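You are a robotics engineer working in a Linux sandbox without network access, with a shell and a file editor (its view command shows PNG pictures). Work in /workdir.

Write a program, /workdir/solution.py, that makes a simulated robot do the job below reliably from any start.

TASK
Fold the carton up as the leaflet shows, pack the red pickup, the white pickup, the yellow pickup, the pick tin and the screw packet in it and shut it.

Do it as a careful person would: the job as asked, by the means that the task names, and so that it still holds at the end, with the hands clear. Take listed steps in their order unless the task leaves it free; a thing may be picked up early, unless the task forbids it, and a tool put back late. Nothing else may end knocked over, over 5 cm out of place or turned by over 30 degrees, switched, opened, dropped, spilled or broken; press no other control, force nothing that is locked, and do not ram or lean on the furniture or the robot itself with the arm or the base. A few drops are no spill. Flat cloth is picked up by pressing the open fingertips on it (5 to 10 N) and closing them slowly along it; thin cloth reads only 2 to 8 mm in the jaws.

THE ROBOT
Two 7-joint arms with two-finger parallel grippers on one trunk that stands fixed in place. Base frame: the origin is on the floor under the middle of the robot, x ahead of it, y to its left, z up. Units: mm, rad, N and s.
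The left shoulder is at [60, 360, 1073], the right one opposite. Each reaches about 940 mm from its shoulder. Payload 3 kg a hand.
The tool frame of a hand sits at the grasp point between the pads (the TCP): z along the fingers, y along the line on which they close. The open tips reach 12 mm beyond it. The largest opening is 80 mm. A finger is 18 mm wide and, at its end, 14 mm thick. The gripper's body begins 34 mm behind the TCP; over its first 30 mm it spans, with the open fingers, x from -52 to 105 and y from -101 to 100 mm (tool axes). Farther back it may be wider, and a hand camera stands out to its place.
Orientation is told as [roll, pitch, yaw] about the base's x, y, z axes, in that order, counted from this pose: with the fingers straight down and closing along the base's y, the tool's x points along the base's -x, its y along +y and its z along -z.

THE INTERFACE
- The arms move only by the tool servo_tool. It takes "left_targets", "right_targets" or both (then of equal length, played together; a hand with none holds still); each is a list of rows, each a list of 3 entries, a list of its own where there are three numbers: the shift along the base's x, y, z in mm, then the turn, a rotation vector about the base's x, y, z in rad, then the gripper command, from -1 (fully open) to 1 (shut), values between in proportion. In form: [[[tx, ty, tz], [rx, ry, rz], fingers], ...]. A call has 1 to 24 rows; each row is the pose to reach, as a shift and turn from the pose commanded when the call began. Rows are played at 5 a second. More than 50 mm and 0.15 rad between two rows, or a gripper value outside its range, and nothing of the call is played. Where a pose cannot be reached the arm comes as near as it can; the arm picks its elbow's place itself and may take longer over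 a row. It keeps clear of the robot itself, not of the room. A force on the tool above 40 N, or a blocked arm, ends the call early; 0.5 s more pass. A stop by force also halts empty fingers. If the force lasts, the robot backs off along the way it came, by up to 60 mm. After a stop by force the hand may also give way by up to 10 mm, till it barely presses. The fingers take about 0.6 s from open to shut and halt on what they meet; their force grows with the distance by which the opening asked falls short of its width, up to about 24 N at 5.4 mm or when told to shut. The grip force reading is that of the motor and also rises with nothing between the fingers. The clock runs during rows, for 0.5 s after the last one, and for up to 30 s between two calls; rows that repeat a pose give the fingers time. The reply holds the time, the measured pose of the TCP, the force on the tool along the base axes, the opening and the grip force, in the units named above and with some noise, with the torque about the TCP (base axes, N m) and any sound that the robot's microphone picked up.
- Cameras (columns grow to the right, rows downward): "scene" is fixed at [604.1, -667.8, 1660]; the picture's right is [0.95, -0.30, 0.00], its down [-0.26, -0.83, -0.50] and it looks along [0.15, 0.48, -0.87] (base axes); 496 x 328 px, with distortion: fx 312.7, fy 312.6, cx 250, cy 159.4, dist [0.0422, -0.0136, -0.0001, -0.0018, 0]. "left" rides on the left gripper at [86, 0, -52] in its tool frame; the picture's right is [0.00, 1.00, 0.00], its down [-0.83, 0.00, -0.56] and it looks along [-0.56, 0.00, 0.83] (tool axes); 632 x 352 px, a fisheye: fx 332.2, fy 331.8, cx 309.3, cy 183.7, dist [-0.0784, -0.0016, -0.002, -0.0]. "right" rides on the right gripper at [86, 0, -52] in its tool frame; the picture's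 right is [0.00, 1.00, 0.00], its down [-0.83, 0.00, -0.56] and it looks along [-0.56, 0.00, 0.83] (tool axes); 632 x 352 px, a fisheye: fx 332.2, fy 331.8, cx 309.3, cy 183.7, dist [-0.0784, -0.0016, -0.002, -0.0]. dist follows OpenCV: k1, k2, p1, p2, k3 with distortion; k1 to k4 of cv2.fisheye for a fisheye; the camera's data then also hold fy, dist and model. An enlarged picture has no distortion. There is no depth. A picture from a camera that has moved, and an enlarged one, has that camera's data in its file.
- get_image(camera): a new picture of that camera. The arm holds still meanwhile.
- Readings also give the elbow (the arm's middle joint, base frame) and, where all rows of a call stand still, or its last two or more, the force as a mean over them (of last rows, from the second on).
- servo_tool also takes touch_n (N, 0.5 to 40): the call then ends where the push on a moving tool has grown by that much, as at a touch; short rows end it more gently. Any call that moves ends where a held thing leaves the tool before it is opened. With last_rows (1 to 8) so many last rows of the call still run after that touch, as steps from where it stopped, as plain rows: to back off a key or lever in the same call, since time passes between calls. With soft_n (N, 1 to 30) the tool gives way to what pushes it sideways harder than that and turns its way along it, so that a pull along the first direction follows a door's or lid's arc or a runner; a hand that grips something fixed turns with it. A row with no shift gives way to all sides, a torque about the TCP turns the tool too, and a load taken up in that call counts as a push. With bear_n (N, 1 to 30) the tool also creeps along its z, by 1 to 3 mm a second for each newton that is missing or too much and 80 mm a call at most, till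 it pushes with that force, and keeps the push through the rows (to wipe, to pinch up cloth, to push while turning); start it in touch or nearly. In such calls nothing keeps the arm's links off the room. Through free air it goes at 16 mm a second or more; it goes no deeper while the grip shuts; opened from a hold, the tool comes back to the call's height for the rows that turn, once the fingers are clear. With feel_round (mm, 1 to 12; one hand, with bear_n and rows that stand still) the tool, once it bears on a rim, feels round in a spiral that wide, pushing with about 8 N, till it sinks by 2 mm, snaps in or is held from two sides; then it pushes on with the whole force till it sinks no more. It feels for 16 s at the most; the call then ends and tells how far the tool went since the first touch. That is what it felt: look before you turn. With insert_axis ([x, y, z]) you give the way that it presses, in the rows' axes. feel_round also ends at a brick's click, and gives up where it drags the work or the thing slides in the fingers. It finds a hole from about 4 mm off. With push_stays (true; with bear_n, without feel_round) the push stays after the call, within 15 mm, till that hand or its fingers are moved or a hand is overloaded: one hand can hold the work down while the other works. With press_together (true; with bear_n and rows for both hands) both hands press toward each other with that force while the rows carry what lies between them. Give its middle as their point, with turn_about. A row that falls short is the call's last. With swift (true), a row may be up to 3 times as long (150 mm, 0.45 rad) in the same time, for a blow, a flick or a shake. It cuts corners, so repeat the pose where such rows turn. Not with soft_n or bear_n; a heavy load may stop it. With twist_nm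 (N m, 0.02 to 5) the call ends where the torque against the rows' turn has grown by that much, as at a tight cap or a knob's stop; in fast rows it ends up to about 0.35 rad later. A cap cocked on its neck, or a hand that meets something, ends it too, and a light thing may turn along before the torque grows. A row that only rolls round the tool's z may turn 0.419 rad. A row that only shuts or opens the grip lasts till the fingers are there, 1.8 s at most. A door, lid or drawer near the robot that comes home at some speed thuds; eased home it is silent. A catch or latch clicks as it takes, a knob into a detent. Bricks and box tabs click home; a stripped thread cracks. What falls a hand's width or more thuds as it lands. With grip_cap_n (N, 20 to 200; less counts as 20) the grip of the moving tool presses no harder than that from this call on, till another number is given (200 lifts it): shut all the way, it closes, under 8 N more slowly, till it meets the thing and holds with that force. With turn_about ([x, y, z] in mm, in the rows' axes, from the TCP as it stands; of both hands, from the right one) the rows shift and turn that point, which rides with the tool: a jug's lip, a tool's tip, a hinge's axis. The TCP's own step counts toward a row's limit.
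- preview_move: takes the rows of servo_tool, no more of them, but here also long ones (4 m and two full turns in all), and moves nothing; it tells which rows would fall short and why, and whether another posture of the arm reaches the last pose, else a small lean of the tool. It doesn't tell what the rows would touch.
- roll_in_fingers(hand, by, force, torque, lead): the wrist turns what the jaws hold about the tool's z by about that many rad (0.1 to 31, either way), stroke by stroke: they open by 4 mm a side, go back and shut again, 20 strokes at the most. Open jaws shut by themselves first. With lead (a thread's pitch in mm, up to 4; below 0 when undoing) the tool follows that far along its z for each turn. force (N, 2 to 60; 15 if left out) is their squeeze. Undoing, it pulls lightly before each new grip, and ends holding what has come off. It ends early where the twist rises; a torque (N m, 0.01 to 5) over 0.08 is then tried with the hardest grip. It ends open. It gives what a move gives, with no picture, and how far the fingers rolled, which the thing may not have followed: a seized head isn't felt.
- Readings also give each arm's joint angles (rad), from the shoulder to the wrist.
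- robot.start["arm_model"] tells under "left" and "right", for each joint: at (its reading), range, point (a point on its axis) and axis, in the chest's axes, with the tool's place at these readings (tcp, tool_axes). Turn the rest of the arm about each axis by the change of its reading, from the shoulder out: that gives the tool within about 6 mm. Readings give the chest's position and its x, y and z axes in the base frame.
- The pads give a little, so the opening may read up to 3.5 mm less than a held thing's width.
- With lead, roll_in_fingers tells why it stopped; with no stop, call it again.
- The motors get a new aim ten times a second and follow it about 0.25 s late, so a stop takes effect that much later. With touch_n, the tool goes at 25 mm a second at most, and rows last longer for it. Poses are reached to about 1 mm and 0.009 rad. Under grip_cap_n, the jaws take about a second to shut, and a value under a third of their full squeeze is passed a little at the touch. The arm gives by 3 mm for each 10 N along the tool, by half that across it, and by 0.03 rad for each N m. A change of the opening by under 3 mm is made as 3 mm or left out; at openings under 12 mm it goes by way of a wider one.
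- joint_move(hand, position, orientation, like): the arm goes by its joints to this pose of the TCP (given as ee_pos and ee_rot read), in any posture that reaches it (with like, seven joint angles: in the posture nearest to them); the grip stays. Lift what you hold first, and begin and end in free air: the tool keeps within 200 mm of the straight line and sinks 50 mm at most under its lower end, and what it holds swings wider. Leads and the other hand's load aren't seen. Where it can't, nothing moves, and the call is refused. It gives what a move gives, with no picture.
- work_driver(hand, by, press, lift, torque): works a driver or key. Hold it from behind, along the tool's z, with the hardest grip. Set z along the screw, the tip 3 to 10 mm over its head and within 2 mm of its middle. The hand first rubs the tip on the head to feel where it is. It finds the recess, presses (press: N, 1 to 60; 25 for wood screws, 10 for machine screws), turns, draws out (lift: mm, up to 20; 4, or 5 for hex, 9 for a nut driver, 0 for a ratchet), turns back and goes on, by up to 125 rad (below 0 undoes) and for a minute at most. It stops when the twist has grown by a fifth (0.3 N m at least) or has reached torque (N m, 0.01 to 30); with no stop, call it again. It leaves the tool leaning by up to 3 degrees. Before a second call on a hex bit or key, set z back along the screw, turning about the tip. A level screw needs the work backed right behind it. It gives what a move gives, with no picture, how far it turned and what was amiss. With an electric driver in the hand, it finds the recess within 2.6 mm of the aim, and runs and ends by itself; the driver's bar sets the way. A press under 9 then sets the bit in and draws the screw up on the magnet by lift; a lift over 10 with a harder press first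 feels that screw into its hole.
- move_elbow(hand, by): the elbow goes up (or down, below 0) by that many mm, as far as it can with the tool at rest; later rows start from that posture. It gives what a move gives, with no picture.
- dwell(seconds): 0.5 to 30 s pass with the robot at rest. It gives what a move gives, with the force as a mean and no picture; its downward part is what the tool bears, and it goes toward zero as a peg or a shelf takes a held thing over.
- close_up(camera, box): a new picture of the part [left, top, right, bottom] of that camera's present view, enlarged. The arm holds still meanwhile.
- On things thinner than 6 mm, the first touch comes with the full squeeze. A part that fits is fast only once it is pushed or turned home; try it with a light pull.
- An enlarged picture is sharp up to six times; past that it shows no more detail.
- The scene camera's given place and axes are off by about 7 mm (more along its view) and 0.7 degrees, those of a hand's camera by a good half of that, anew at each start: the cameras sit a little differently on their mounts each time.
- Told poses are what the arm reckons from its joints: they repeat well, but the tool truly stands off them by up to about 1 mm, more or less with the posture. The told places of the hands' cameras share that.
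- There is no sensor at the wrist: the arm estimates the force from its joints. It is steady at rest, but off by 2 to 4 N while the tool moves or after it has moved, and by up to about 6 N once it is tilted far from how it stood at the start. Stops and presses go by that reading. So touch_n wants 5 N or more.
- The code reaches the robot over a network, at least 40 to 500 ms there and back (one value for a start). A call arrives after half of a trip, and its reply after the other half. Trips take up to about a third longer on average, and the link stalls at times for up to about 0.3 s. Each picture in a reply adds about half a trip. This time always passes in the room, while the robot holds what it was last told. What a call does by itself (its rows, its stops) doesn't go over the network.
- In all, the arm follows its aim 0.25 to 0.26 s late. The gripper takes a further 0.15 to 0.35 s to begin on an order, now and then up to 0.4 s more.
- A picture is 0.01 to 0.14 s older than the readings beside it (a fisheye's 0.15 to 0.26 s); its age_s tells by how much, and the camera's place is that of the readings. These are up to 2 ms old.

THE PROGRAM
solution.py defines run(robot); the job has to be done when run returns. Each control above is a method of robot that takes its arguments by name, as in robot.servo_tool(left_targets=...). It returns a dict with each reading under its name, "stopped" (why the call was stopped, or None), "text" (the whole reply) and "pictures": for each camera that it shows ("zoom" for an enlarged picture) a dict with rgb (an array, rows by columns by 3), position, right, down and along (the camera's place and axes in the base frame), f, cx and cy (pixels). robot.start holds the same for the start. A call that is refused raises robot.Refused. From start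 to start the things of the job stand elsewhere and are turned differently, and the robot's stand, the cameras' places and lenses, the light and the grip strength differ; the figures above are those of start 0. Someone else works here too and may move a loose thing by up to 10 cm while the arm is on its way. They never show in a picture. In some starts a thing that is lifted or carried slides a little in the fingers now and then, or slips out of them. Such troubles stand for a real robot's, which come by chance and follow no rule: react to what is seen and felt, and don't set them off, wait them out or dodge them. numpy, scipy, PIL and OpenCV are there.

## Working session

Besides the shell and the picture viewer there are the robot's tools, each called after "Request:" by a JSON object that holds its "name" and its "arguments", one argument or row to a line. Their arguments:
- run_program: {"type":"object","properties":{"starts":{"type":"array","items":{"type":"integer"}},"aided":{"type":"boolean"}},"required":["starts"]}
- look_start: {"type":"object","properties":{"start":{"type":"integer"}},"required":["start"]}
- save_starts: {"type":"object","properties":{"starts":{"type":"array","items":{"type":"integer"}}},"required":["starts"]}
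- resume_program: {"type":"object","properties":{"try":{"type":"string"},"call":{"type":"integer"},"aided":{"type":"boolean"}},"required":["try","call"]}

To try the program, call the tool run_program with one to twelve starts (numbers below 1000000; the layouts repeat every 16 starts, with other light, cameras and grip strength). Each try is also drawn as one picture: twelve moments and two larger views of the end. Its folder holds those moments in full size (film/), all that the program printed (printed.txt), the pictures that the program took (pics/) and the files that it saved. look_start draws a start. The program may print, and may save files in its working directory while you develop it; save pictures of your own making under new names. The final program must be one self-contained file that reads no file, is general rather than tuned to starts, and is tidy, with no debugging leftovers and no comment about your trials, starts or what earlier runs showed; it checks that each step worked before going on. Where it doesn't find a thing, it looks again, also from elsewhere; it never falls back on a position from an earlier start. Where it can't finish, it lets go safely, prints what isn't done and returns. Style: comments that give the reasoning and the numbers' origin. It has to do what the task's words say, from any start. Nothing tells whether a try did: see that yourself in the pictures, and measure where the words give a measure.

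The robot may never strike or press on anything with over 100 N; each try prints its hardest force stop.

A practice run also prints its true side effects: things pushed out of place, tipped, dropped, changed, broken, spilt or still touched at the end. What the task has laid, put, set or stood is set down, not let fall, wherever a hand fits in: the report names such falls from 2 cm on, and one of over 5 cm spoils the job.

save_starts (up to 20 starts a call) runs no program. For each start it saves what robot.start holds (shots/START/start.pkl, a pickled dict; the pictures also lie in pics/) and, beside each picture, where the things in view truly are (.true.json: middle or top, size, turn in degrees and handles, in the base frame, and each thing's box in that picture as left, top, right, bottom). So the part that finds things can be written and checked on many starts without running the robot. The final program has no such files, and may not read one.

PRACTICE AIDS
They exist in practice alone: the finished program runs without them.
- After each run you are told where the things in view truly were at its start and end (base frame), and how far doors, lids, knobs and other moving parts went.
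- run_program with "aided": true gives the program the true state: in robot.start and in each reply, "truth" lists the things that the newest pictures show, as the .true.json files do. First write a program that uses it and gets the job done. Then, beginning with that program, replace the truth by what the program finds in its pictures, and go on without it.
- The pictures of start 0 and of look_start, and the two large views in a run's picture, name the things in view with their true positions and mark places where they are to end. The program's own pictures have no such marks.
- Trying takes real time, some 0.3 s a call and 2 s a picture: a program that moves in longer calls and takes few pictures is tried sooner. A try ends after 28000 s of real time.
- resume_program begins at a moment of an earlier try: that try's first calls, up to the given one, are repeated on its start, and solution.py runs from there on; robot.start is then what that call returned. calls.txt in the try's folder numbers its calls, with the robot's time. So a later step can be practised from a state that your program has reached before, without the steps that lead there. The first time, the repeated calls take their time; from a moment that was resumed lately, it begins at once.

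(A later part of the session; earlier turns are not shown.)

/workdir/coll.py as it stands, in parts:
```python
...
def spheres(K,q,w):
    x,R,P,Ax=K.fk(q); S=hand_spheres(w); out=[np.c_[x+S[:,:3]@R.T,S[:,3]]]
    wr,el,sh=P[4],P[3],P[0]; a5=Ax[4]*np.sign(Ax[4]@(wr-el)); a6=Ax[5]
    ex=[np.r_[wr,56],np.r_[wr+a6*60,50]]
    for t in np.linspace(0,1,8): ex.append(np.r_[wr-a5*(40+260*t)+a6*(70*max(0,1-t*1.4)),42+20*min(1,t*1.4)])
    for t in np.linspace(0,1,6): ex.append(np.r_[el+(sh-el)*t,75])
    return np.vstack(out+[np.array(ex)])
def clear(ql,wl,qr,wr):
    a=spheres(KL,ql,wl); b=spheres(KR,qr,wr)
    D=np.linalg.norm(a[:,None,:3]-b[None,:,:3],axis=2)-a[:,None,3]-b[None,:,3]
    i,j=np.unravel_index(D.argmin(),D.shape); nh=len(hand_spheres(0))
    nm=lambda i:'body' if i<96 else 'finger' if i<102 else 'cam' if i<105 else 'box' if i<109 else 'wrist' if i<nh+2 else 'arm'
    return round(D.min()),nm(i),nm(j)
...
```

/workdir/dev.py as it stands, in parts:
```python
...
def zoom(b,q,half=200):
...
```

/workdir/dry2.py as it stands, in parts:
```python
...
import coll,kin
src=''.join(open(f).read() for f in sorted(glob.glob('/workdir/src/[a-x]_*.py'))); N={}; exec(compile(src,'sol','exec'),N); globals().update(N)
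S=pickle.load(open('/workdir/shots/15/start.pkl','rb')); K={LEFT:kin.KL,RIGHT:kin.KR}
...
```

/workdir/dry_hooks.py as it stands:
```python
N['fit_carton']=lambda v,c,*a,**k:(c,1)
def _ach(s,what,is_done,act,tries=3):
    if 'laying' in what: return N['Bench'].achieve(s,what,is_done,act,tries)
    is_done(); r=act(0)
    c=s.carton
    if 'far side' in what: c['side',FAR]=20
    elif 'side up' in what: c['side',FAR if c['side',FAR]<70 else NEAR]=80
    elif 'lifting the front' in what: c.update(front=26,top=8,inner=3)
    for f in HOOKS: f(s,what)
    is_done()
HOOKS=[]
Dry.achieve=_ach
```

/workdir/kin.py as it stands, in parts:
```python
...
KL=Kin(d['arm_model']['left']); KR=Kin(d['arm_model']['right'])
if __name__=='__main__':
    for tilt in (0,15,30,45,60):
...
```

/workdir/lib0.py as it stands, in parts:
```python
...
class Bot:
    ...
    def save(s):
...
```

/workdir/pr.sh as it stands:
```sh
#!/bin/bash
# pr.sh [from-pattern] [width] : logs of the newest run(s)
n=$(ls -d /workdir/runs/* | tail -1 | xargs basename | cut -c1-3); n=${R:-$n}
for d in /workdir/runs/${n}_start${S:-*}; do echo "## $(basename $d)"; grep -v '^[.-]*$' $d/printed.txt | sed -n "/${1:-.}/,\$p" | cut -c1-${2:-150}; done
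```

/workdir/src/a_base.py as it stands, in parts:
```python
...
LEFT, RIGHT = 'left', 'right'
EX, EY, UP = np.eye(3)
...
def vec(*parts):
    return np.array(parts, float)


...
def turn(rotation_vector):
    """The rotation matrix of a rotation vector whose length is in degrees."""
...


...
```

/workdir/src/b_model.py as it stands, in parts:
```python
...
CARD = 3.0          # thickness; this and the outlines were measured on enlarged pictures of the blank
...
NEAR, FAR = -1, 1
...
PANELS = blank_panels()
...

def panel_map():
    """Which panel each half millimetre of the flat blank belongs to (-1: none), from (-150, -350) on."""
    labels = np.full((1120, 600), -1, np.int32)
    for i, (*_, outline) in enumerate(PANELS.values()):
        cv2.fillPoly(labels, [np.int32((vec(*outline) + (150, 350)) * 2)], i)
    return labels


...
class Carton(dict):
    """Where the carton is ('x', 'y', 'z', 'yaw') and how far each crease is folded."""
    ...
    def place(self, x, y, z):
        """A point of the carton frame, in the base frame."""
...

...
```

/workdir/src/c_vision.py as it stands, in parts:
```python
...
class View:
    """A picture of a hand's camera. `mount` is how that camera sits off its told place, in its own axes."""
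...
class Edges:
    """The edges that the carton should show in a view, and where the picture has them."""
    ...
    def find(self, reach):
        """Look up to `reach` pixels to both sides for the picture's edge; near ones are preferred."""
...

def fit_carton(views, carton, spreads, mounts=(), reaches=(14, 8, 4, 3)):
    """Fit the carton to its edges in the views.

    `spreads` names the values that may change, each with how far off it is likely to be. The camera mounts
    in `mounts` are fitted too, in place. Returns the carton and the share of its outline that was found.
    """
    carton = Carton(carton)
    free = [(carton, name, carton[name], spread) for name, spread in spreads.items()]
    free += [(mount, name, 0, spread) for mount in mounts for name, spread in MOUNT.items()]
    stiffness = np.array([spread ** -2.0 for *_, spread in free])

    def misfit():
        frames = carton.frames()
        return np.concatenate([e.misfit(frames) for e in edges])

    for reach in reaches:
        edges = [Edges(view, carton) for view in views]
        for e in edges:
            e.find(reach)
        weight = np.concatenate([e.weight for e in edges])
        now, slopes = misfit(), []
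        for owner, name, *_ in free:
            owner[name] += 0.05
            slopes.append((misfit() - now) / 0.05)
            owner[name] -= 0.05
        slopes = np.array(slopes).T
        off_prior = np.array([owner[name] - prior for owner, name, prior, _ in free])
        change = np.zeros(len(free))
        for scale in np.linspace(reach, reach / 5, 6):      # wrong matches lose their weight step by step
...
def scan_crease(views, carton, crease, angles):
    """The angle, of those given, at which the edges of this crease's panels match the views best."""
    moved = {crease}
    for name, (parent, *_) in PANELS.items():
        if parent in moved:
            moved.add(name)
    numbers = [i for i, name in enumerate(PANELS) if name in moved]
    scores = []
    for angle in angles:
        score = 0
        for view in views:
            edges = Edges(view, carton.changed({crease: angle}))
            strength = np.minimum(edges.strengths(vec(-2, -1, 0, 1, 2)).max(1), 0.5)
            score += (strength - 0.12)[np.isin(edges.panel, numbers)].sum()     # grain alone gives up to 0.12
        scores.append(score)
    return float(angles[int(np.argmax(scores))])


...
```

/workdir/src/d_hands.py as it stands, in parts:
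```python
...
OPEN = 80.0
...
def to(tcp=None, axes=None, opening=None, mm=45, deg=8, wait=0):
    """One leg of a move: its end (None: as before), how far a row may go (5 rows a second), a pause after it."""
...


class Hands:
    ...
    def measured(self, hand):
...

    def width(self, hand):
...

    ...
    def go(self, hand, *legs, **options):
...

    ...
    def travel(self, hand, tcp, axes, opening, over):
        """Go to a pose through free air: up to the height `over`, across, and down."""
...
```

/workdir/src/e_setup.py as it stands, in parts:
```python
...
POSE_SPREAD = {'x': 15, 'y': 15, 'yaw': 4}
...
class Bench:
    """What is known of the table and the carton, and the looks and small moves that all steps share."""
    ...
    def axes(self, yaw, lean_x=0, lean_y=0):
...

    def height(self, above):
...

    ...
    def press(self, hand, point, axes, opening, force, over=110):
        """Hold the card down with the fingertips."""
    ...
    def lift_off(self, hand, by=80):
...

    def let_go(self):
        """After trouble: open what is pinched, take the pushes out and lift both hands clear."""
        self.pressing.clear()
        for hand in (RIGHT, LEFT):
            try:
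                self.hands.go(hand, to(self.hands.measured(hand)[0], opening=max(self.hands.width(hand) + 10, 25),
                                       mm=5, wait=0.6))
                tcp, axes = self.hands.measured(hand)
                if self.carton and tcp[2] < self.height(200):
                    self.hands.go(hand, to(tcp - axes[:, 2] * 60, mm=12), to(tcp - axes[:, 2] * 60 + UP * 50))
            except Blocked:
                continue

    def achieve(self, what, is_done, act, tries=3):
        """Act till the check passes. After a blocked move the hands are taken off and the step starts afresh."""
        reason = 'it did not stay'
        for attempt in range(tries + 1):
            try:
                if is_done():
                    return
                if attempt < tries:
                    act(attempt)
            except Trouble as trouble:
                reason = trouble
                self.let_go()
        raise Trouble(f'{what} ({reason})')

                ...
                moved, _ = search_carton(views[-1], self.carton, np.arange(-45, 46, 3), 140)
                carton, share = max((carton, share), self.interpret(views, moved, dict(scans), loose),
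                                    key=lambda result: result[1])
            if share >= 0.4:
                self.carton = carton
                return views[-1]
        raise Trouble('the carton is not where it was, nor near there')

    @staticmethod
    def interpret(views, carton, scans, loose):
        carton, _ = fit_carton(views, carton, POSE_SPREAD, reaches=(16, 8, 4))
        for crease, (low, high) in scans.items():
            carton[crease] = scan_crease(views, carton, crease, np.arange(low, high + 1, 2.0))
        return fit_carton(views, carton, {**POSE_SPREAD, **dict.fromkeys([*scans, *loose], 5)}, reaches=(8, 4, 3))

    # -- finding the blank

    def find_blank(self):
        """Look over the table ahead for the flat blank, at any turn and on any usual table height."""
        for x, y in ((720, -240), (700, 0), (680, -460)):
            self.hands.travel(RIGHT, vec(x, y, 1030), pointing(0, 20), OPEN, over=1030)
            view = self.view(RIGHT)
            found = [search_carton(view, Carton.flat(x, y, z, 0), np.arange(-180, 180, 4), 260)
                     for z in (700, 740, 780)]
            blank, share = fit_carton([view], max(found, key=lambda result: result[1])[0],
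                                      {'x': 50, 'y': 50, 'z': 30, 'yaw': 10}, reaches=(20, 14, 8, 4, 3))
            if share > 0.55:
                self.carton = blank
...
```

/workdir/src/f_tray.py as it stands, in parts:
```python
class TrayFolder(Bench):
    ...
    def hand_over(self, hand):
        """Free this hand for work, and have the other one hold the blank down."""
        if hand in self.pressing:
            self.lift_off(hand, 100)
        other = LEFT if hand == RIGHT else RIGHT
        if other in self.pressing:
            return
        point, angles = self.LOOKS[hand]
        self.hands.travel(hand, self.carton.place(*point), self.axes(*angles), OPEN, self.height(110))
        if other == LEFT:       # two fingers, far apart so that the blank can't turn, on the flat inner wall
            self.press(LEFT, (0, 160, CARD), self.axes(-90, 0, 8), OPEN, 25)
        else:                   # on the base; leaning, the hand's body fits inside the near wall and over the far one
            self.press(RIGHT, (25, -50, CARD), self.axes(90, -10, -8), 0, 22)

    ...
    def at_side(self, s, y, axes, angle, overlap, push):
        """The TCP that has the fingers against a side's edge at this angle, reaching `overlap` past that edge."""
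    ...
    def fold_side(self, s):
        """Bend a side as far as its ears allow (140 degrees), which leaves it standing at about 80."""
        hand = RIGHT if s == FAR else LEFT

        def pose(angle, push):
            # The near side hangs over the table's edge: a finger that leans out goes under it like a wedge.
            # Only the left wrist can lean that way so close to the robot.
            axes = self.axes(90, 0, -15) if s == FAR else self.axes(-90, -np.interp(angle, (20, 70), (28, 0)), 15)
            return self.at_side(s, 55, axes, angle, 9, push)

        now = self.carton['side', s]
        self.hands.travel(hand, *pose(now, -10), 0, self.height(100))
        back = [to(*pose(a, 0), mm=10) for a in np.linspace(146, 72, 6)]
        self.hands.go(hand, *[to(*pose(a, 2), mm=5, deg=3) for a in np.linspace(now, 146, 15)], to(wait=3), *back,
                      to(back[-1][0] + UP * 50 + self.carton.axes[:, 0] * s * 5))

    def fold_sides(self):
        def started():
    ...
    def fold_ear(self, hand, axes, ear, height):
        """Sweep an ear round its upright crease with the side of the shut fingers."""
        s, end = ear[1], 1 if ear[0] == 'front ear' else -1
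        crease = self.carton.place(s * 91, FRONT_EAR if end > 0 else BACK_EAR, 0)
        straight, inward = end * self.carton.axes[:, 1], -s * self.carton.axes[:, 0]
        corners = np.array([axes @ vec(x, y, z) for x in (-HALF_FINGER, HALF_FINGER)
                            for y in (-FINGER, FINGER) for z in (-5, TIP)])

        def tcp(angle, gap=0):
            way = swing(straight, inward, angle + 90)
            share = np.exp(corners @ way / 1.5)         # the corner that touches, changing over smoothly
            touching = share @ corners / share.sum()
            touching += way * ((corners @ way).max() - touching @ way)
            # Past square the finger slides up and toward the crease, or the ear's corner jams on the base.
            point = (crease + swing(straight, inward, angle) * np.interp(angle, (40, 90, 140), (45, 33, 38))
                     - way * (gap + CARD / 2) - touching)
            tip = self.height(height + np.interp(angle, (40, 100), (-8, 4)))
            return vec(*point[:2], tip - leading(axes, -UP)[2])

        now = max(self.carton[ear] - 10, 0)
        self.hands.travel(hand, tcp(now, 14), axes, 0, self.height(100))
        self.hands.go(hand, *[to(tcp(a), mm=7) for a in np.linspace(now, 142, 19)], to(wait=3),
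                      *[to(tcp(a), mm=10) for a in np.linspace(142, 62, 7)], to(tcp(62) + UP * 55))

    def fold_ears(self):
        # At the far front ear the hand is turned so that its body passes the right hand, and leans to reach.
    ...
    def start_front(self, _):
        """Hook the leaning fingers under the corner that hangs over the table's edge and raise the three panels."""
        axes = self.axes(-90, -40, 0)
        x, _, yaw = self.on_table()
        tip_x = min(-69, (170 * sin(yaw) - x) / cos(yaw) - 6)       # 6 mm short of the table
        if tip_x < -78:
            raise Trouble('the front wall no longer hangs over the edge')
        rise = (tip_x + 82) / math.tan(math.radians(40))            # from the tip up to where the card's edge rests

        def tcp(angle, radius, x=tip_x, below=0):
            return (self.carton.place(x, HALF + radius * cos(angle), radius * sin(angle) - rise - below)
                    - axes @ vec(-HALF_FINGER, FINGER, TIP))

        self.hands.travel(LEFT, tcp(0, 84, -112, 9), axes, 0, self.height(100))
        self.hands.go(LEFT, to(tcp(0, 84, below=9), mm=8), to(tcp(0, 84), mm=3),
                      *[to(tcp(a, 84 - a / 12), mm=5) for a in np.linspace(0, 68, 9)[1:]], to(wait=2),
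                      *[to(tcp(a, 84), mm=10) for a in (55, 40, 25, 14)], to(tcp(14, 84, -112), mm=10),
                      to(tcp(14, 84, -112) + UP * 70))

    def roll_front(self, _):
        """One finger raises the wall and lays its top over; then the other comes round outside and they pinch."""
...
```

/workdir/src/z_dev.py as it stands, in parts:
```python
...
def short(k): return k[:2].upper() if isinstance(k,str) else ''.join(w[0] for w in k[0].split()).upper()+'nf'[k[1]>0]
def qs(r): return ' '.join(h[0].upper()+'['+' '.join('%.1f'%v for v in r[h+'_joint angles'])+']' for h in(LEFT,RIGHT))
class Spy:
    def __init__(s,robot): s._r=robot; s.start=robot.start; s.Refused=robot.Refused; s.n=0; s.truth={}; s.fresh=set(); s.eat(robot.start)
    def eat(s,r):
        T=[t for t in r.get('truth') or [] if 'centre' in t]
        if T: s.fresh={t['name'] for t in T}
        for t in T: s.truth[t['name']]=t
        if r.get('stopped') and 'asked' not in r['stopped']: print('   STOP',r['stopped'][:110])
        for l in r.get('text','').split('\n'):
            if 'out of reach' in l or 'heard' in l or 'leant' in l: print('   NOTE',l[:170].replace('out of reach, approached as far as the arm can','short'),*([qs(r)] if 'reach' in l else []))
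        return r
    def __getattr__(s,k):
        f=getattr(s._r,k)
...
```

```bash
cd /workdir; ./pr.sh . 200
```

```text
## 061_start15
== survey call 0 t0
   touch e[0 0 3] F[-2 -1 8] w0 d -0 1 1
   z 740.27 front 534 -0.6 room -69 [-2.7, -0.8, -1.2, 0.0, -0.4, -0.1]
== lay_blank call 17 t34
  see20 r q0.92 700 -320 -17.4 err 1.0 -1.1 -0.4
  see25 r q0.95 632 -315 -2.8 err 0.7 -0.2 0.2
  see30 r q0.93 631 -286 -1.1 err 1.2 -0.7 -0.1
  see35 r q0.95 593 -285 -1.2 err 1.2 0.3 -0.2
== calibrate_left call 35 t75
   [1.5, 0.8, 15.7, -0.1, -0.0, 0.2]
== fold_sides call 45 t94
  see50 r q0.76 592 -284 -1.3 err -0.2 0.7 -0.3 Sf1/-0
  see56 r q0.73 589 -285 -1.4 err -1.1 0.3 -0.4 Sf24/25
  see63 r q0.94 590 -285 -1.5 err 0.4 0.1 -0.5 Sf25/25
  see70 r q0.43 575 -285 -1.3 err -14.6 0.3 -0.3 Sf47/79
  see77 r q0.41 574 -287 -1.9 err -15.3 -0.6 -0.9 Sf38/80
  see87 r q0.41 573 -286 -2.3 err -15.9 0.3 -1.3 Sf38/81
TROUBLE folding a side up (it did not stay)
## 061_start2
== survey call 0 t0
   touch e[0 -0 3] F[-3 -1 9] w0 d 1 -0 0
   z 740.07 front 530 0.2 room 118 [1.7, 3.3, -4.7, -0.2, -0.1, -0.3]
== lay_blank call 17 t33
  see20 r q0.93 692 -173 22.2 err -0.4 0.5 0.2
  see25 r q0.98 649 -189 19.3 err -0.5 1.2 0.3
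  see31 r q0.96 618 -192 2.0 err -0.8 1.1 0.0
  see36 r q0.96 593 -192 0.6 err -0.3 0.6 0.6
== calibrate_left call 36 t73
   [-1.4, -4.0, -3.4, -0.1, 0.2, -0.2]
== fold_sides call 46 t92
  see51 r q0.68 594 -194 0.7 err 0.6 -1.0 0.7 Sf2/-0
  see57 r q0.70 592 -195 0.2 err 0.6 -0.6 0.2 Sf25/25
  see64 r q0.90 590 -193 -0.1 err -1.4 0.6 -0.1 Sf26/25
  see71 r q0.45 573 -194 -0.0 err -17.5 -0.1 -0.0 Sf45/79
  see81 r q0.42 573 -194 -0.3 err -18.0 0.3 -0.3 Sf36/81
TROUBLE folding a side up (the carton is not where it was, nor near there)
```

```bash
cd /workdir; python - <<'E'
s=open('src/c_vision.py').read()
s=s.replace("def fit_carton(views, carton, spreads, mounts=(), reaches=(14, 8, 4, 3)):","def fit_carton(views, carton, spreads, mounts=(), reaches=(14, 8, 4, 3), ignore=()):")
s=s.replace("""    in `mounts` are fitted too, in place. Returns the carton and the share of its outline that was found.
""","""    in `mounts` are fitted too, in place; the panels beyond the creases in `ignore` are left out.
    Returns the carton and the share of its outline that was found.
""")
s=s.replace("        weight = np.concatenate([e.weight for e in edges])\n","        weight = np.concatenate([e.weight * ~np.isin(e.panel, panels_beyond(ignore)) for e in edges])\n")
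a=s.index("    moved = {crease}"); b=s.index("    scores = []")
s=s[:a]+s[b:]
s=s.replace("np.isin(edges.panel, numbers)].sum()     # grain alone gives up to 0.12","np.isin(edges.panel, panels_beyond([crease]))].sum()     # grain: up to 0.12")
open('src/c_vision.py','w').write(s)
s=open('src/b_model.py').read()
s=s.replace('''def panel_map():''','''def panels_beyond(creases):
    """The numbers of the panels that move with these creases."""
    moved = set(creases)
    for name, (parent, *_) in PANELS.items():
        if parent in moved:
            moved.add(name)
    return [i for i, name in enumerate(PANELS) if name in moved]


def panel_map():''')
open('src/b_model.py','w').write(s)
s=open('src/e_setup.py').read()
a=s.index("    @staticmethod\n    def interpret"); b=s.index("    # -- finding the blank")
s=s[:a]+'''    @staticmethod
    def interpret(views, expected, scans, loose):
        """The carton's place and the creases' angles mislead each other, so each is tried first in turn."""
        results = []
        for carton in (fit_carton(views, expected, POSE_SPREAD, reaches=(16, 8, 4), ignore=scans)[0], Carton(expected)):
            for crease, (low, high) in scans.items():
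                carton[crease] = scan_crease(views, carton, crease, np.arange(low, high + 1, 2.0))
            spreads = {**POSE_SPREAD, **dict.fromkeys([*scans, *loose], 5)}
            results.append(fit_carton(views, carton, spreads, reaches=(8, 4, 3)))
        return max(results, key=lambda result: result[1])

'''+s[b:]
open('src/e_setup.py','w').write(s)
E
cat > ob.py <<'E'
"""ob.py RUNGLOB [stage] : replay saved observations; ob.py file.pkl draws"""
import glob,sys,pickle,time,numpy as np
src=''.join(open(f).read() for f in sorted(glob.glob('/workdir/src/[a-x]_*.py'))); exec(src)
def short(k): return k[:2].upper() if isinstance(k,str) else ''.join(w[0] for w in k[0].split()).upper()+'nf'[k[1]>0]
def load(f):
    d=pickle.load(open(f,'rb')); return d,[View(p,d['mount'],d['mat']) for p in d['pics']]
def draw(v,c,k=2):
    im=cv2.resize(v.picture['rgb'],None,fx=k,fy=k,interpolation=cv2.INTER_CUBIC).copy(); e=Edges(v,c); e.find(3)
    for p,o,w in zip(e.pixel,e.offset,e.weight): cv2.circle(im,tuple(np.int32(p*k+k/2)),2,(0,255,0) if w>.04 and abs(o)<2 else (255,0,0),-1)
    return im
if __name__=='__main__':
    from PIL import Image
    if sys.argv[1]=='draw':
        ims=[]
        for a in sys.argv[2:]:
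            r,n=a.split(':'); d,vs=load(glob.glob(f'runs/*{r}/obs{int(n):04d}.pkl')[0]); c,q=Bench.interpret(vs[:1],Carton(d['prior']),d['scans'],d['loose']); ims.append(draw(vs[0],c,2 if len(sys.argv)<4 else 1))
        if len(ims)>1:
            ims+=[ims[0]*0]*(len(ims)%2); ims=[np.hstack(ims[i:i+2]) for i in range(0,len(ims),2)]
        Image.fromarray(np.vstack(ims)).save('v/a.png'); sys.exit()
    n=0
    for f in sorted(sum([glob.glob(f'runs/{g}/obs*.pkl') for g in sys.argv[1].split(',')],[])):
        d,vs=load(f)
        if not d['true'] or len(sys.argv)>2 and d['stage'] not in sys.argv[2]: continue
        t=d['true']; p=Carton(d['prior'])
        if max(abs(p[k]-t[k]) for k in 'xy')>10: p.update(x=t['x']+3,y=t['y']-3)
        t0=time.time(); c,q=Bench.interpret(vs[:1],p,d['scans'],d['loose']); n+=1
        ks=[*d['scans'],*d['loose']]
        if max(abs(c[k]-t[k]) for k in 'xy')>2.2 or abs(c['yaw']-t['yaw'])>1.3 or any(abs(c[k]-t[k])>5 for k in ks) or q<.6:
            print(f[5:-4].replace('/obs',':'),d['hand'][0],'q%.2f'%q,*['%.1f'%(c[k]-t[k]) for k in('x','y','yaw')],*[f'{short(k)}{c[k]:.0f}/{t[k]:.0f}' for k in ks],'%.1fs'%(time.time()-t0))
    print(n,'replayed')
E
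python ob.py '061*'
```

```text
20 replayed
```

```bash
cd /workdir; python - <<'E'
s=open('src/f_tray.py').read()
s=s.replace('''                      to(back[-1][0] + UP * 50 + self.carton.axes[:, 0] * s * 5))
''','''                      to(back[-1][0] + UP * 50 + self.carton.axes[:, 0] * s * 5))
        self.carton['side', s] = 80
''')
s=s.replace('''to(tcp(62) + UP * 55))
''','''to(tcp(62) + UP * 55))
        self.carton[ear] = 80
''')
s=s.replace('''                      to(tcp(14, 84, -112) + UP * 70))
''','''                      to(tcp(14, 84, -112) + UP * 70))
        self.carton.update(front=26, top=8, inner=3)
''')
open('src/f_tray.py','w').write(s)
E
./mk TrayFolder "survey lay_blank calibrate_left fold_sides fold_ears fold_front end"
```

```text
(no output)
```

Request:
{"name": "resume_program", "arguments": {
  "try": "061_start15",
  "call": 45,
  "aided": true
}}

```text
start 15: the program ran to its end; ended at 228 s after 65 calls; force stops 0; side effects: px box is still touched; picture: runs/062_start15/film.png
truly, at the start (base frame, mm): carton middle [699.0, -320.0, 741.0], turned 163.0 degrees; red pickup middle [829.0, 22.0, 758.0], turned -86.0 degrees; carton inside top [699.0, -321.0, 743.0], turned 163.0 degrees; white pickup middle [771.0, 15.0, 758.0], turned -95.0 degrees; yellow pickup middle [713.0, 7.0, 758.0], turned -88.0 degrees; pick tin middle [640.0, 54.0, 757.0], turned -80.0 degrees; screw packet middle [639.0, -26.0, 757.0], turned -96.0 degrees; grey t-shirt middle [715.0, 306.0, 781.0], its own corners (two of the hem, then the upper outer ends) [[579.0, 350.0, 742.0], [715.0, 324.0, 741.0], [629.0, 229.0, 743.0], [645.0, 384.0, 741.0]], the middle of its top edge [854.0, 297.0, 749.0], 13% lying open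; packing board middle [724.0, 13.0, 744.0], turned -90.0 degrees; carton right back ear middle [560.0, -393.0, 741.0], turned to 0.0 degrees (shut 90.0, open 0.0); carton right side middle [593.0, -287.0, 741.0], turned to 0.0 degrees (shut 90.0, open 0.0); carton right lid wing middle [538.0, -501.0, 741.0], turned to 0.0 degrees (shut 90.0, open 0.0); carton right front ear middle [626.0, -179.0, 741.0], turned to -0.0 degrees (shut 90.0, open 0.0); carton back wall middle [666.0, -426.0, 741.0], turned to -0.0 degrees (shut 90.0, open 0.0); carton inner wall middle [748.0, -160.0, 741.0], turned to 0.0 degrees (shut 90.0, open 0.0); carton lid middle [635.0, -527.0, 741.0], turned to -0.0 degrees (shut 90.0, open 0.0)
truly, at the end (base frame, mm): carton middle [552.0, -285.0, 741.0], turned -180.0 degrees; red pickup middle [829.0, 22.0, 758.0], turned -86.0 degrees; carton inside top [552.0, -287.0, 743.0], turned -180.0 degrees; white pickup middle [771.0, 15.0, 758.0], turned -95.0 degrees; yellow pickup middle [713.0, 7.0, 758.0], turned -88.0 degrees; screw packet middle [639.0, -26.0, 757.0], turned -96.0 degrees; carton left side middle [645.0, -285.0, 765.0], turned to 75.1 degrees (shut 90.0, open 0.0); carton left back ear middle [646.0, -395.0, 765.0], turned to -0.8 degrees (shut 90.0, open 0.0); carton back wall middle [553.0, -396.0, 741.0], turned to 0.1 degrees (shut 90.0, open 0.0); carton wall top middle [551.0, -146.0, 742.0], turned to -0.4 degrees (shut 90.0, open 0.0); carton inner wall middle [551.0, -118.0, 742.0], turned to 0.4 degrees (shut 90.0, open 0.0); carton left front ear middle [644.0, -172.0, 765.0], turned to -0.8 degrees (shut 90.0, open 0.0); carton front wall middle [551.0, -174.0, 742.0], turned to 0.3 degrees (shut 90.0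, open 0.0); carton right side middle [441.0, -286.0, 741.0], turned to -0.0 degrees (shut 90.0, open 0.0); carton right back ear middle [442.0, -397.0, 741.0], turned to 0.0 degrees (shut 90.0, open 0.0); carton lid middle [553.0, -502.0, 742.0], turned to -0.1 degrees (shut 90.0, open 0.0)
truly, parts that move: carton right back ear turns from 90 (shut) to 0 (open) degrees: 0 at the start, 0 to 0 on the way, 0 at the end; carton right side turns from 90 (shut) to 0 (open) degrees: 0 at the start, 0 to 0 on the way, -0 at the end; carton right lid wing turns from 90 (shut) to 0 (open) degrees: 0 at the start, 0 to 0 on the way, 0 at the end; carton right front ear turns from 90 (shut) to 0 (open) degrees: -0 at the start, -0.1 to -0 on the way, -0 at the end; carton back wall turns from 90 (shut) to 0 (open) degrees: -0 at the start, -0 to 0.1 on the way, 0.1 at the end; carton inner wall turns from 90 (shut) to 0 (open) degrees: 0 at the start, 0 to 0.7 on the way, 0.4 at the end; carton lid turns from 90 (shut) to 0 (open) degrees: -0 at the start, -0.1 to -0 on the way, -0.1 at the end; carton front wall turns from 90 (shut) to 0 (open) degrees: -0 at the start, -0.1 to 0.3 on the way, 0.3 at the end
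553 -285 -0.2 err 0.6 0.4 -0.2 Sn-2/-0 Sf77/75
TROUBLE folding a side up (a pose was out of reach)
---------------------------------------------------------------------------------------------------------------------------------------------------------------------------------------------------------------------------------------------------------------------------------------------------------------------------------------------------------------------------------------------------------------------------------------------------------------------------------------------------------------------------------------------------------------------------------------------------------------------------------------------------------------------------------------------------------------------------------------------------------------------------------------------------------------------------------------------------------------------------------------------------------------------------------------------------------------------------------------------------------------------------------------------------------------------------------------------------------------------------------------------------------------------------------------------------------------------------------------------------------------------------------------------------------------------------------------------------------------------------------------------------------------------------------------------------------------------------------------------------------------------------------------------------------------------------------------------------------------------------------------------------------------------------------------------------------------------------------------------------------------------------------------------------------------------------------------------------------------------------------------------------------------------------------------------------------------------------------------------------------------------------------------------------------------------------------------------------------------------------------------------------------------------------------------------------------------------------------------------------------------------------------------------------------------------------------------------------------------------------------------------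---------------------------------------------------------------------------------------------------
```

Request:
{"name": "resume_program", "arguments": {
  "try": "061_start2",
  "call": 46,
  "aided": true
}}

```text
start 2: the program ran to its end; ended at 228 s after 65 calls; force stops 0; side effects: px box is still touched; picture: runs/063_start2/film.png
truly, at the start (base frame, mm): carton middle [692.0, -173.0, 741.0], turned -158.0 degrees; red pickup middle [610.0, 202.0, 758.0], turned 90.0 degrees; carton inside top [692.0, -175.0, 743.0], turned -158.0 degrees; white pickup middle [668.0, 206.0, 758.0], turned 81.0 degrees; yellow pickup middle [726.0, 210.0, 758.0], turned 88.0 degrees; pick tin middle [797.0, 158.0, 757.0], turned 96.0 degrees; screw packet middle [803.0, 238.0, 757.0], turned 80.0 degrees; carton right side middle [589.0, -215.0, 741.0], turned to 0.0 degrees (shut 90.0, open 0.0); carton right front ear middle [547.0, -111.0, 741.0], turned to -0.0 degrees (shut 90.0, open 0.0); carton front wall middle [650.0, -70.0, 741.0], turned to -0.0 degrees (shut 90.0, open 0.0); carton wall top middle [639.0, -44.0, 741.0], turned to -0.0 degrees (shut 90.0, open 0.0); grey t-shirt middle [715.0, 456.0, 781.0], its own corners (two of the hem, then the upper outer ends) [[579.0, 500.0, 742.0], [715.0, 474.0, 741.0], [629.0, 379.0, 743.0], [645.0, 535.0, 741.0]], the middle of its top edge [854.0, 447.0, 749.0], 13% lying open; carton inner wall middle [629.0, -19.0, 741.0], turned to -0.0 degrees (shut 90.0, open 0.0); carton right back ear middle [631.0, -318.0, 741.0], turned to 0.0 degrees (shut 90.0, open 0.0); carton back wall middle [734.0, -277.0, 741.0], turned to -0.0 degrees (shut 90.0, open 0.0); packing board middle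 [715.0, 204.0, 744.0], turned 86.0 degrees
truly, at the end (base frame, mm): carton middle [555.0, -197.0, 741.0], turned -177.0 degrees; red pickup middle [610.0, 202.0, 758.0], turned 90.0 degrees; carton inside top [555.0, -199.0, 743.0], turned -177.0 degrees; white pickup middle [668.0, 206.0, 758.0], turned 81.0 degrees; yellow pickup middle [726.0, 210.0, 758.0], turned 88.0 degrees; pick tin middle [797.0, 158.0, 757.0], turned 96.0 degrees; screw packet middle [803.0, 238.0, 757.0], turned 80.0 degrees; carton left side middle [647.0, -193.0, 765.0], turned to 76.2 degrees (shut 90.0, open 0.0); carton left back ear middle [652.0, -304.0, 765.0], turned to -1.0 degrees (shut 90.0, open 0.0); carton back wall middle [560.0, -308.0, 741.0], turned to 0.1 degrees (shut 90.0, open 0.0); carton wall top middle [548.0, -58.0, 742.0], turned to -0.4 degrees (shut 90.0, open 0.0); carton inner wall middle [547.0, -31.0, 742.0], turned to 0.4 degrees (shut 90.0, open 0.0); carton left front ear middle [642.0, -81.0, 765.0], turned to -1.0 degrees (shut 90.0, open 0.0); carton front wall middle [550.0, -86.0, 742.0], turned to 0.4 degrees (shut 90.0, open 0.0); carton right side middle [444.0, -202.0, 741.0], turned to -0.0 degrees (shut 90.0, open 0.0); carton right back ear middle [449.0, -313.0, 741.0], turned to 0.0 degrees (shut 90.0, open 0.0)
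truly, parts that move: carton right side turns from 90 (shut) to 0 (open) degrees: 0 at the start, 0 to 0 on the way, -0 at the end; carton right front ear turns from 90 (shut) to 0 (open) degrees: -0 at the start, -0 to -0 on the way, 0 at the end; carton front wall turns from 90 (shut) to 0 (open) degrees: -0 at the start, -0.9 to 0.5 on the way, 0.4 at the end; carton wall top turns from 90 (shut) to 0 (open) degrees: -0 at the start, -0.6 to -0 on the way, -0.4 at the end; carton inner wall turns from 90 (shut) to 0 (open) degrees: -0 at the start, -0 to 1 on the way, 0.4 at the end; carton right back ear turns from 90 (shut) to 0 (open) degrees: 0 at the start, 0 to 0 on the way, 0 at the end; carton back wall turns from 90 (shut) to 0 (open) degrees: -0 at the start, -0.1 to 0.1 on the way, 0.1 at the end; carton left side turns from 90 (shut) to 0 (open) degrees: 0 at the start, -0.1 to 139.5 on the way, 76.2 at the end
554 -198 2.5 err -0.7 -0.6 -0.5 Sn0/-0 Sf77/76
TROUBLE folding a side up (a pose was out of reach)
---------------------------------------------------------------------------------------------------------------------------------------------------------------------------------------------------------------------------------------------------------------------------------------------------------------------------------------------------------------------------------------------------------------------------------------------------------------------------------------------------------------------------------------------------------------------------------------------------------------------------------------------------------------------------------------------------------------------------------------------------------------------------------------------------------------------------------------------------------------------------------------------------------------------------------------------------------------------------------------------------------------------------------------------------------------------------------------------------------------------------------------------------------------------------------------------------------------------------------------------------------------------------------------------------------------------------------------------------------------------------------------------------------------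---------------------------------------------------------------------------------------------------------------------------------------------------------------------------------------------------------------------------------------------------------------------------------------------------------------------------------------------------------------------------------------------------------------------------------------------------------------------------------------------------------------------------------------------------------------------------------------------------------------------------------------------------------------------------------------------------------------------------------------------------------------------------------------------------------------------------------------------------------------------------------------------------------------------------------------------------------------------------------------------------------------------------------------------------------------------------------
```

```bash
cd /workdir; R=062 ./pr.sh . 200; ./pr.sh . 200
```

```text
## 062_start15
restored 061_start15 fold_sides
== fold_sides call 45 t94
  see50 r q0.74 592 -284 -1.3 err -0.1 -0.0 -0.3 Sf1/-0
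  see56 r q0.74 589 -284 -1.7 err -0.9 0.6 -0.7 Sf25/25
  see63 r q0.93 590 -284 -1.7 err 0.4 0.6 -0.7 Sf25/25
   NOTE the right forearm leant on something, up to 17 N
  see70 r q0.93 590 -284 -1.7 err 1.3 0.6 -0.7 Sf80/79
  see77 l q0.76 590 -285 -1.9 err 1.0 0.4 -0.9 Sn-2/-0 Sf80/79
   NOTE left hand short: row 3 (row 3: the arm would meet the other arm; short by 28.0 mm and 0.07 rad) L[0.6 0.7 0.2 1.7 -0.2 0.6 -0.6] R[-0.1 0.6 0.2 2.2 0.2 0.1 -1.8]
  see88 l q0.77 577 -284 -1.3 err 1.1 0.6 -0.3 Sn-1/-0 Sf80/79
   NOTE left hand short: row 3 (row 3: the arm would meet the other arm; short by 31.0 mm and 0.07 rad) L[0.6 0.7 0.2 1.7 -0.2 0.6 -0.7] R[-0.1 0.6 0.2 2.2 0.2 0.1 -1.8]
  see99 l q0.84 564 -285 -0.4 err 0.3 0.5 -0.4 Sn-1/-0 Sf77/75
   NOTE left hand short: row 3 (row 3: the arm would meet the other arm; short by 34.0 mm and 0.087 rad) L[0.6 0.6 0.2 1.7 -0.2 0.6 -0.6] R[-0.1 0.6 0.2 2.3 0.2 0.1 -1.7]
  see110 l q0.83 553 -285 -0.2 err 0.6 0.4 -0.2 Sn-2/-0 Sf77/75
TROUBLE folding a side up (a pose was out of reach)
## 063_start2
restored 061_start2 fold_sides
== fold_sides call 46 t92
  see51 r q0.71 594 -194 0.6 err 0.6 -0.8 0.6 Sf1/-0
  see57 r q0.70 592 -195 0.3 err 0.6 -0.6 0.3 Sf25/25
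  see64 r q0.90 590 -193 -0.1 err -1.5 1.0 -0.1 Sf25/25
   NOTE the right forearm leant on something, up to 13 N
  see71 r q0.92 591 -194 -0.0 err 0.8 -0.3 -0.0 Sf83/79
  see78 l q0.77 590 -195 0.1 err 0.2 -0.6 0.1 Sn0/0 Sf80/79
   NOTE left hand short: row 3 (row 3: the arm would meet the other arm; short by 32.0 mm and 0.087 rad) L[0.5 0.5 0.2 2.0 -0.2 0.5 -0.8] R[0.2 0.6 0.0 2.2 0.5 0.2 -1.8]
  see89 l q0.69 579 -195 1.0 err -0.4 -0.3 -0.0 Sn1/-0 Sf80/79
   NOTE left hand short: row 3 (row 3: the arm would meet the other arm; short by 37.0 mm and 0.087 rad) L[0.5 0.5 0.2 1.9 -0.1 0.5 -0.8] R[0.2 0.6 0.0 2.2 0.5 0.1 -1.8]
  see100 l q0.71 567 -196 1.6 err -0.3 -0.4 -0.4 Sn1/-0 Sf77/76
   NOTE left hand short: row 3 (row 3: the arm would meet the other arm; short by 40.0 mm and 0.105 rad) L[0.5 0.5 0.2 2.0 -0.1 0.5 -0.7] R[0.2 0.6 0.1 2.2 0.5 0.1 -1.8]
  see111 l q0.70 554 -198 2.5 err -0.7 -0.6 -0.5 Sn0/-0 Sf77/76
TROUBLE folding a side up (a pose was out of reach)
```

```bash
cd /workdir; ls v; ls runs | head -12; ls runs/00[2-4]*/pics
```

```text
a.png
all0.png
all1.png
b.png
002_start5
003_start14
004_start5
005_start5
006_start14
007_start14
008_start8
009_start8
010_start8
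011_start8
012_start8
013_start8
runs/002_start5/pics:
000_left.json
000_left.png
000_right.json
000_right.png
000_scene.json
000_scene.png
001_zoom.json
001_zoom.png
002_zoom.json
002_zoom.png
003_zoom.json
003_zoom.png
004_zoom.json
004_zoom.png
005_zoom.json
005_zoom.png
006_zoom.json
006_zoom.png
007_zoom.json
007_zoom.png
008_zoom.json
008_zoom.png

runs/003_start14/pics:
000_left.json
000_left.png
000_right.json
000_right.png
000_scene.json
000_scene.png
003_right.json
003_right.png
006_right.json
006_right.png
008_right.json
008_right.png
010_right.json
010_right.png

runs/004_start5/pics:
000_left.json
000_left.png
000_right.json
000_right.png
000_scene.json
000_scene.png
```

```bash
cd /workdir; python mont.py 2 '*zoom' : 4 .4; python -c "
from PIL import Image
import glob
for f in sorted(glob.glob('runs/002_start5/pics/*zoom.png')): print(f,Image.open(f).size)"
```

```text
runs/002_start5 8
runs/002_start5/pics/001_zoom.png (496, 324)
runs/002_start5/pics/002_zoom.png (496, 324)
runs/002_start5/pics/003_zoom.png (496, 324)
runs/002_start5/pics/004_zoom.png (496, 324)
runs/002_start5/pics/005_zoom.png (496, 324)
runs/002_start5/pics/006_zoom.png (496, 324)
runs/002_start5/pics/007_zoom.png (496, 324)
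runs/002_start5/pics/008_zoom.png (496, 324)
```

View /workdir/v/a.png

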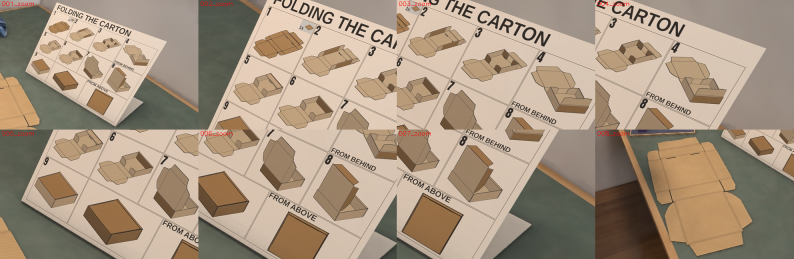

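```bash
cd /workdir; python mont.py 2 '*zoom' 1:7 3 .85
```

```text
runs/002_start5 6
```

View /workdir/v/a.png

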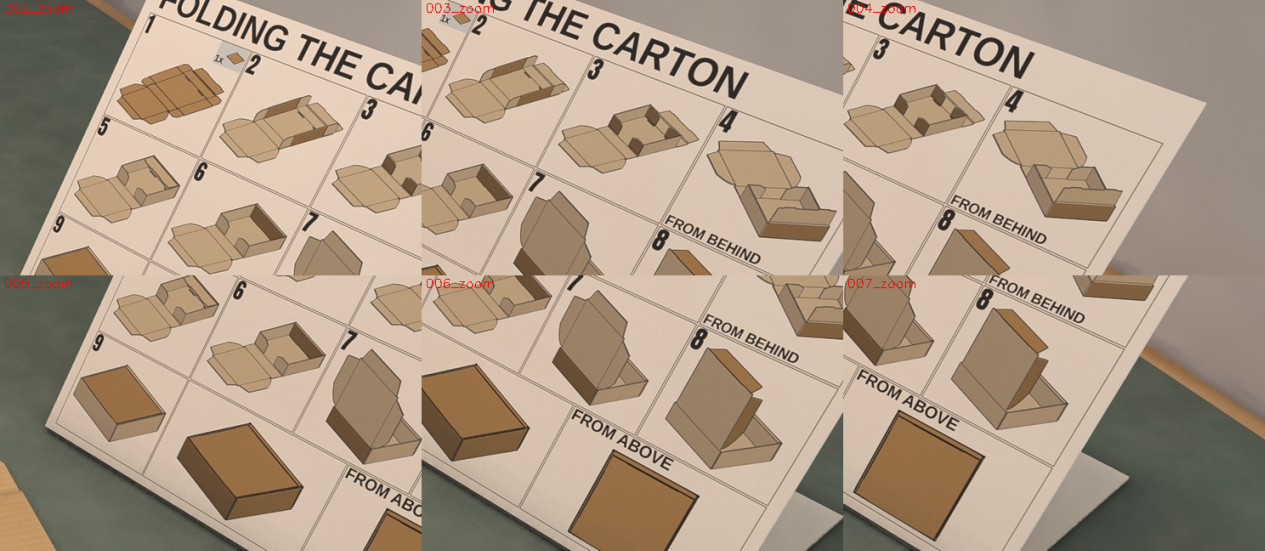

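```bash
cd /workdir; sed -i 's/ex=\[np.r_\[wr,56\],np.r_\[wr+a6\*60,50\]\]/ex=[np.r_[wr,56],np.r_[wr+a6*80,48]]/' coll.py; python - <<'E'
import coll,kin,numpy as np
print(coll.clear(np.array([0.6,0.7,0.2,1.7,-0.2,0.6,-0.6]),0,np.array([-0.1,0.6,0.2,2.2,0.2,0.1,-1.8]),0))
print(coll.clear(np.array([0.5,0.5,0.2,2.0,-0.2,0.5,-0.8]),0,np.array([0.2,0.6,0.0,2.2,0.5,0.2,-1.8]),0))
s=open('src/f_tray.py').read()
s=s.replace("self.press(LEFT, (0, 160, CARD), self.axes(-90, 0, 8), OPEN, 25)","self.press(LEFT, (0, 163, CARD), self.axes(-90, 0, 13), OPEN, 25)")
s=s.replace("""            self.press(RIGHT, (25, -50, CARD), self.axes(90, -10, -8), 0, 22)""","""            lean = -9 if self.carton['back ear', NEAR] > 10 else -18
            self.press(RIGHT, (25, -50, CARD), self.axes(90, -10, lean), 0, 22)""")
s=s.replace("self.axes(90, 0, -15) if s == FAR","self.axes(90, 0, -18) if s == FAR").replace("self.at_side(s, 55, axes, angle, 9, push)","self.at_side(s, 45 if s == FAR else 62, axes, angle, 9, push)")
s=s.replace("""        self.hands.travel(hand, *pose(now, -10), 0, self.height(100))
        back""","""        tcp, axes = pose(now, -10)
        if s == NEAR:       # come in low from the front, under the right arm's wrist
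            self.hands.travel(hand, tcp + self.carton.axes @ vec(-12, 110, 0), axes, 0, self.height(100))
            self.hands.go(hand, to(tcp - self.carton.axes[:, 0] * 12, mm=30))
        else:
            self.hands.travel(hand, tcp, axes, 0, self.height(100))
        back""")
s=s.replace("""                      to(back[-1][0] + UP * 50 + self.carton.axes[:, 0] * s * 5))""","""                      to(back[-1][0] + UP * 25), to(back[-1][0] + UP * 30 - self.carton.axes[:, 1] * s * 80))""")
open('src/f_tray.py','w').write(s)
E
cat > dr <<'E'
#!/bin/bash
# dr Class "stages" "x y yaw room"...
c=$1; st=$2; shift 2; i=0; for a in "$@"; do python dry2.py $c "$st" $a > /tmp/dr$i 2>&1 & i=$((i+1)); done; wait; for k in $(seq 0 $((i-1))); do cat /tmp/dr$k; done
E
chmod +x dr; CL=15 ./dr TrayFolder "lay_blank calibrate_left fold_sides fold_ears fold_front" "699 -320 -17 -72" "721 -164 -7 70"
```

```text
(27, 'box', 'wrist')
(52, 'box', 'wrist')
  fold_sides/start_far_side clear (13, 'body', 'box') L[ 567. -218.  745.] R[ 737. -214.  850.]
  fold_ears/fold_ear clear (-5, 'wrist', 'wrist') L[ 645. -226.  787.] R[ 626. -332.  747.]
  fold_ears/stands/travel clear (-4, 'body', 'wrist') L[ 593. -136.  890.] R[ 626. -332.  747.]
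  fold_front/roll_front clear (-9, 'box', 'wrist') L[ 582. -187.  848.] R[ 626. -329.  746.]
  fold_front/roll_front/lift_off clear (-63, 'wrist', 'wrist') L[ 581. -249.  812.] R[ 626. -329.  766.]
dry 103 calls 301 s [62, -286, 0]
  fold_sides/start_far_side clear (12, 'wrist', 'wrist') L[567. -96. 745.] R[727. -92. 769.]
  fold_ears/fold_ear clear (-7, 'wrist', 'wrist') L[ 645. -104.  787.] R[ 626. -211.  747.]
  fold_ears/stands/travel clear (4, 'body', 'wrist') L[593. -14. 890.] R[ 626. -211.  747.]
  fold_front/roll_front clear (9, 'box', 'wrist') L[582. -86. 846.] R[ 626. -208.  746.]
  fold_front/roll_front/lift_off clear (-24, 'wrist', 'wrist') L[ 581. -127.  812.] R[ 626. -208.  766.]
dry 97 calls 281 s [62, -164, 0]
```

```bash
cd /workdir; python - <<'E'
s=open('src/e_setup.py').read()
a=s.index("    def let_go(self):"); b=s.index("    def achieve(")
s=s[:a]+'''    def let_go(self):
        """After trouble: take the pushes out, open what is pinched and draw both hands back along their fingers."""
        for hand in (RIGHT, LEFT):
            try:
                if hand in self.pressing:
                    self.lift_off(hand)
                    continue
                tcp, axes = self.hands.measured(hand)
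                if self.carton and tcp[2] < self.height(200):
                    pinches = self.hands.opening[hand] < self.hands.width(hand) - 1.5
                    self.hands.go(hand, to(tcp, opening=self.hands.width(hand) + 14 * pinches, mm=5, wait=0.6),
                                  to(tcp - axes[:, 2] * 60, mm=12), to(tcp - axes[:, 2] * 60 + UP * 30))
            except Blocked:
                continue

'''+s[b:]
open('src/e_setup.py','w').write(s)
s=open('src/z_dev.py').read()
s=s.replace("'%.1f'%v for v in r[h+'_joint angles']","'%.2f'%v for v in r[h+'_joint angles']")
s=s.replace("""        return r
    def __getattr__""","""        if s.n and 'left_joint angles' in r:
            cl=coll.clear(np.array(r['left_joint angles']),r['left_grip_width'],np.array(r['right_joint angles']),r['right_grip_width'])
            if cl[0]<CL and abs(cl[0]-s.cl)>3: print('   near',s.n,*cl)
            s.cl=cl[0]
            w=[h for h in(LEFT,RIGHT) if abs(r[h+'_joint angles'][2])>.8 or abs(r[h+'_joint angles'][4])>1.7]
            if w!=s.w: s.w=w; print('   wound',s.n,w,qs(r))
        return r
    def __getattr__""")
s=s.replace("s.n=0; s.truth={}","s.n=0; s.cl=99; s.w=[]; s.truth={}")
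s=s.replace("QS=0\n","import sys,os; sys.path.insert(0,'/workdir'); import coll\nQS=0; CL=12\n")
open('src/z_dev.py','w').write(s)
s=open('kin.py').read(); print(s[:200])
E
./mk TrayFolder "survey lay_blank calibrate_left fold_sides fold_ears fold_front end"; cd /tmp; python -c "import sys;sys.path.insert(0,'/workdir');import solution"
```

```text
import pickle, numpy as np, math
from lib0 import *
class Kin:
    def __init__(s,m,chest=(0,0,1073)):
        s.q0=np.array(m['at']); s.rng=np.array(m['range']); s.pt=np.array(m['point'])+chest; a=np
```

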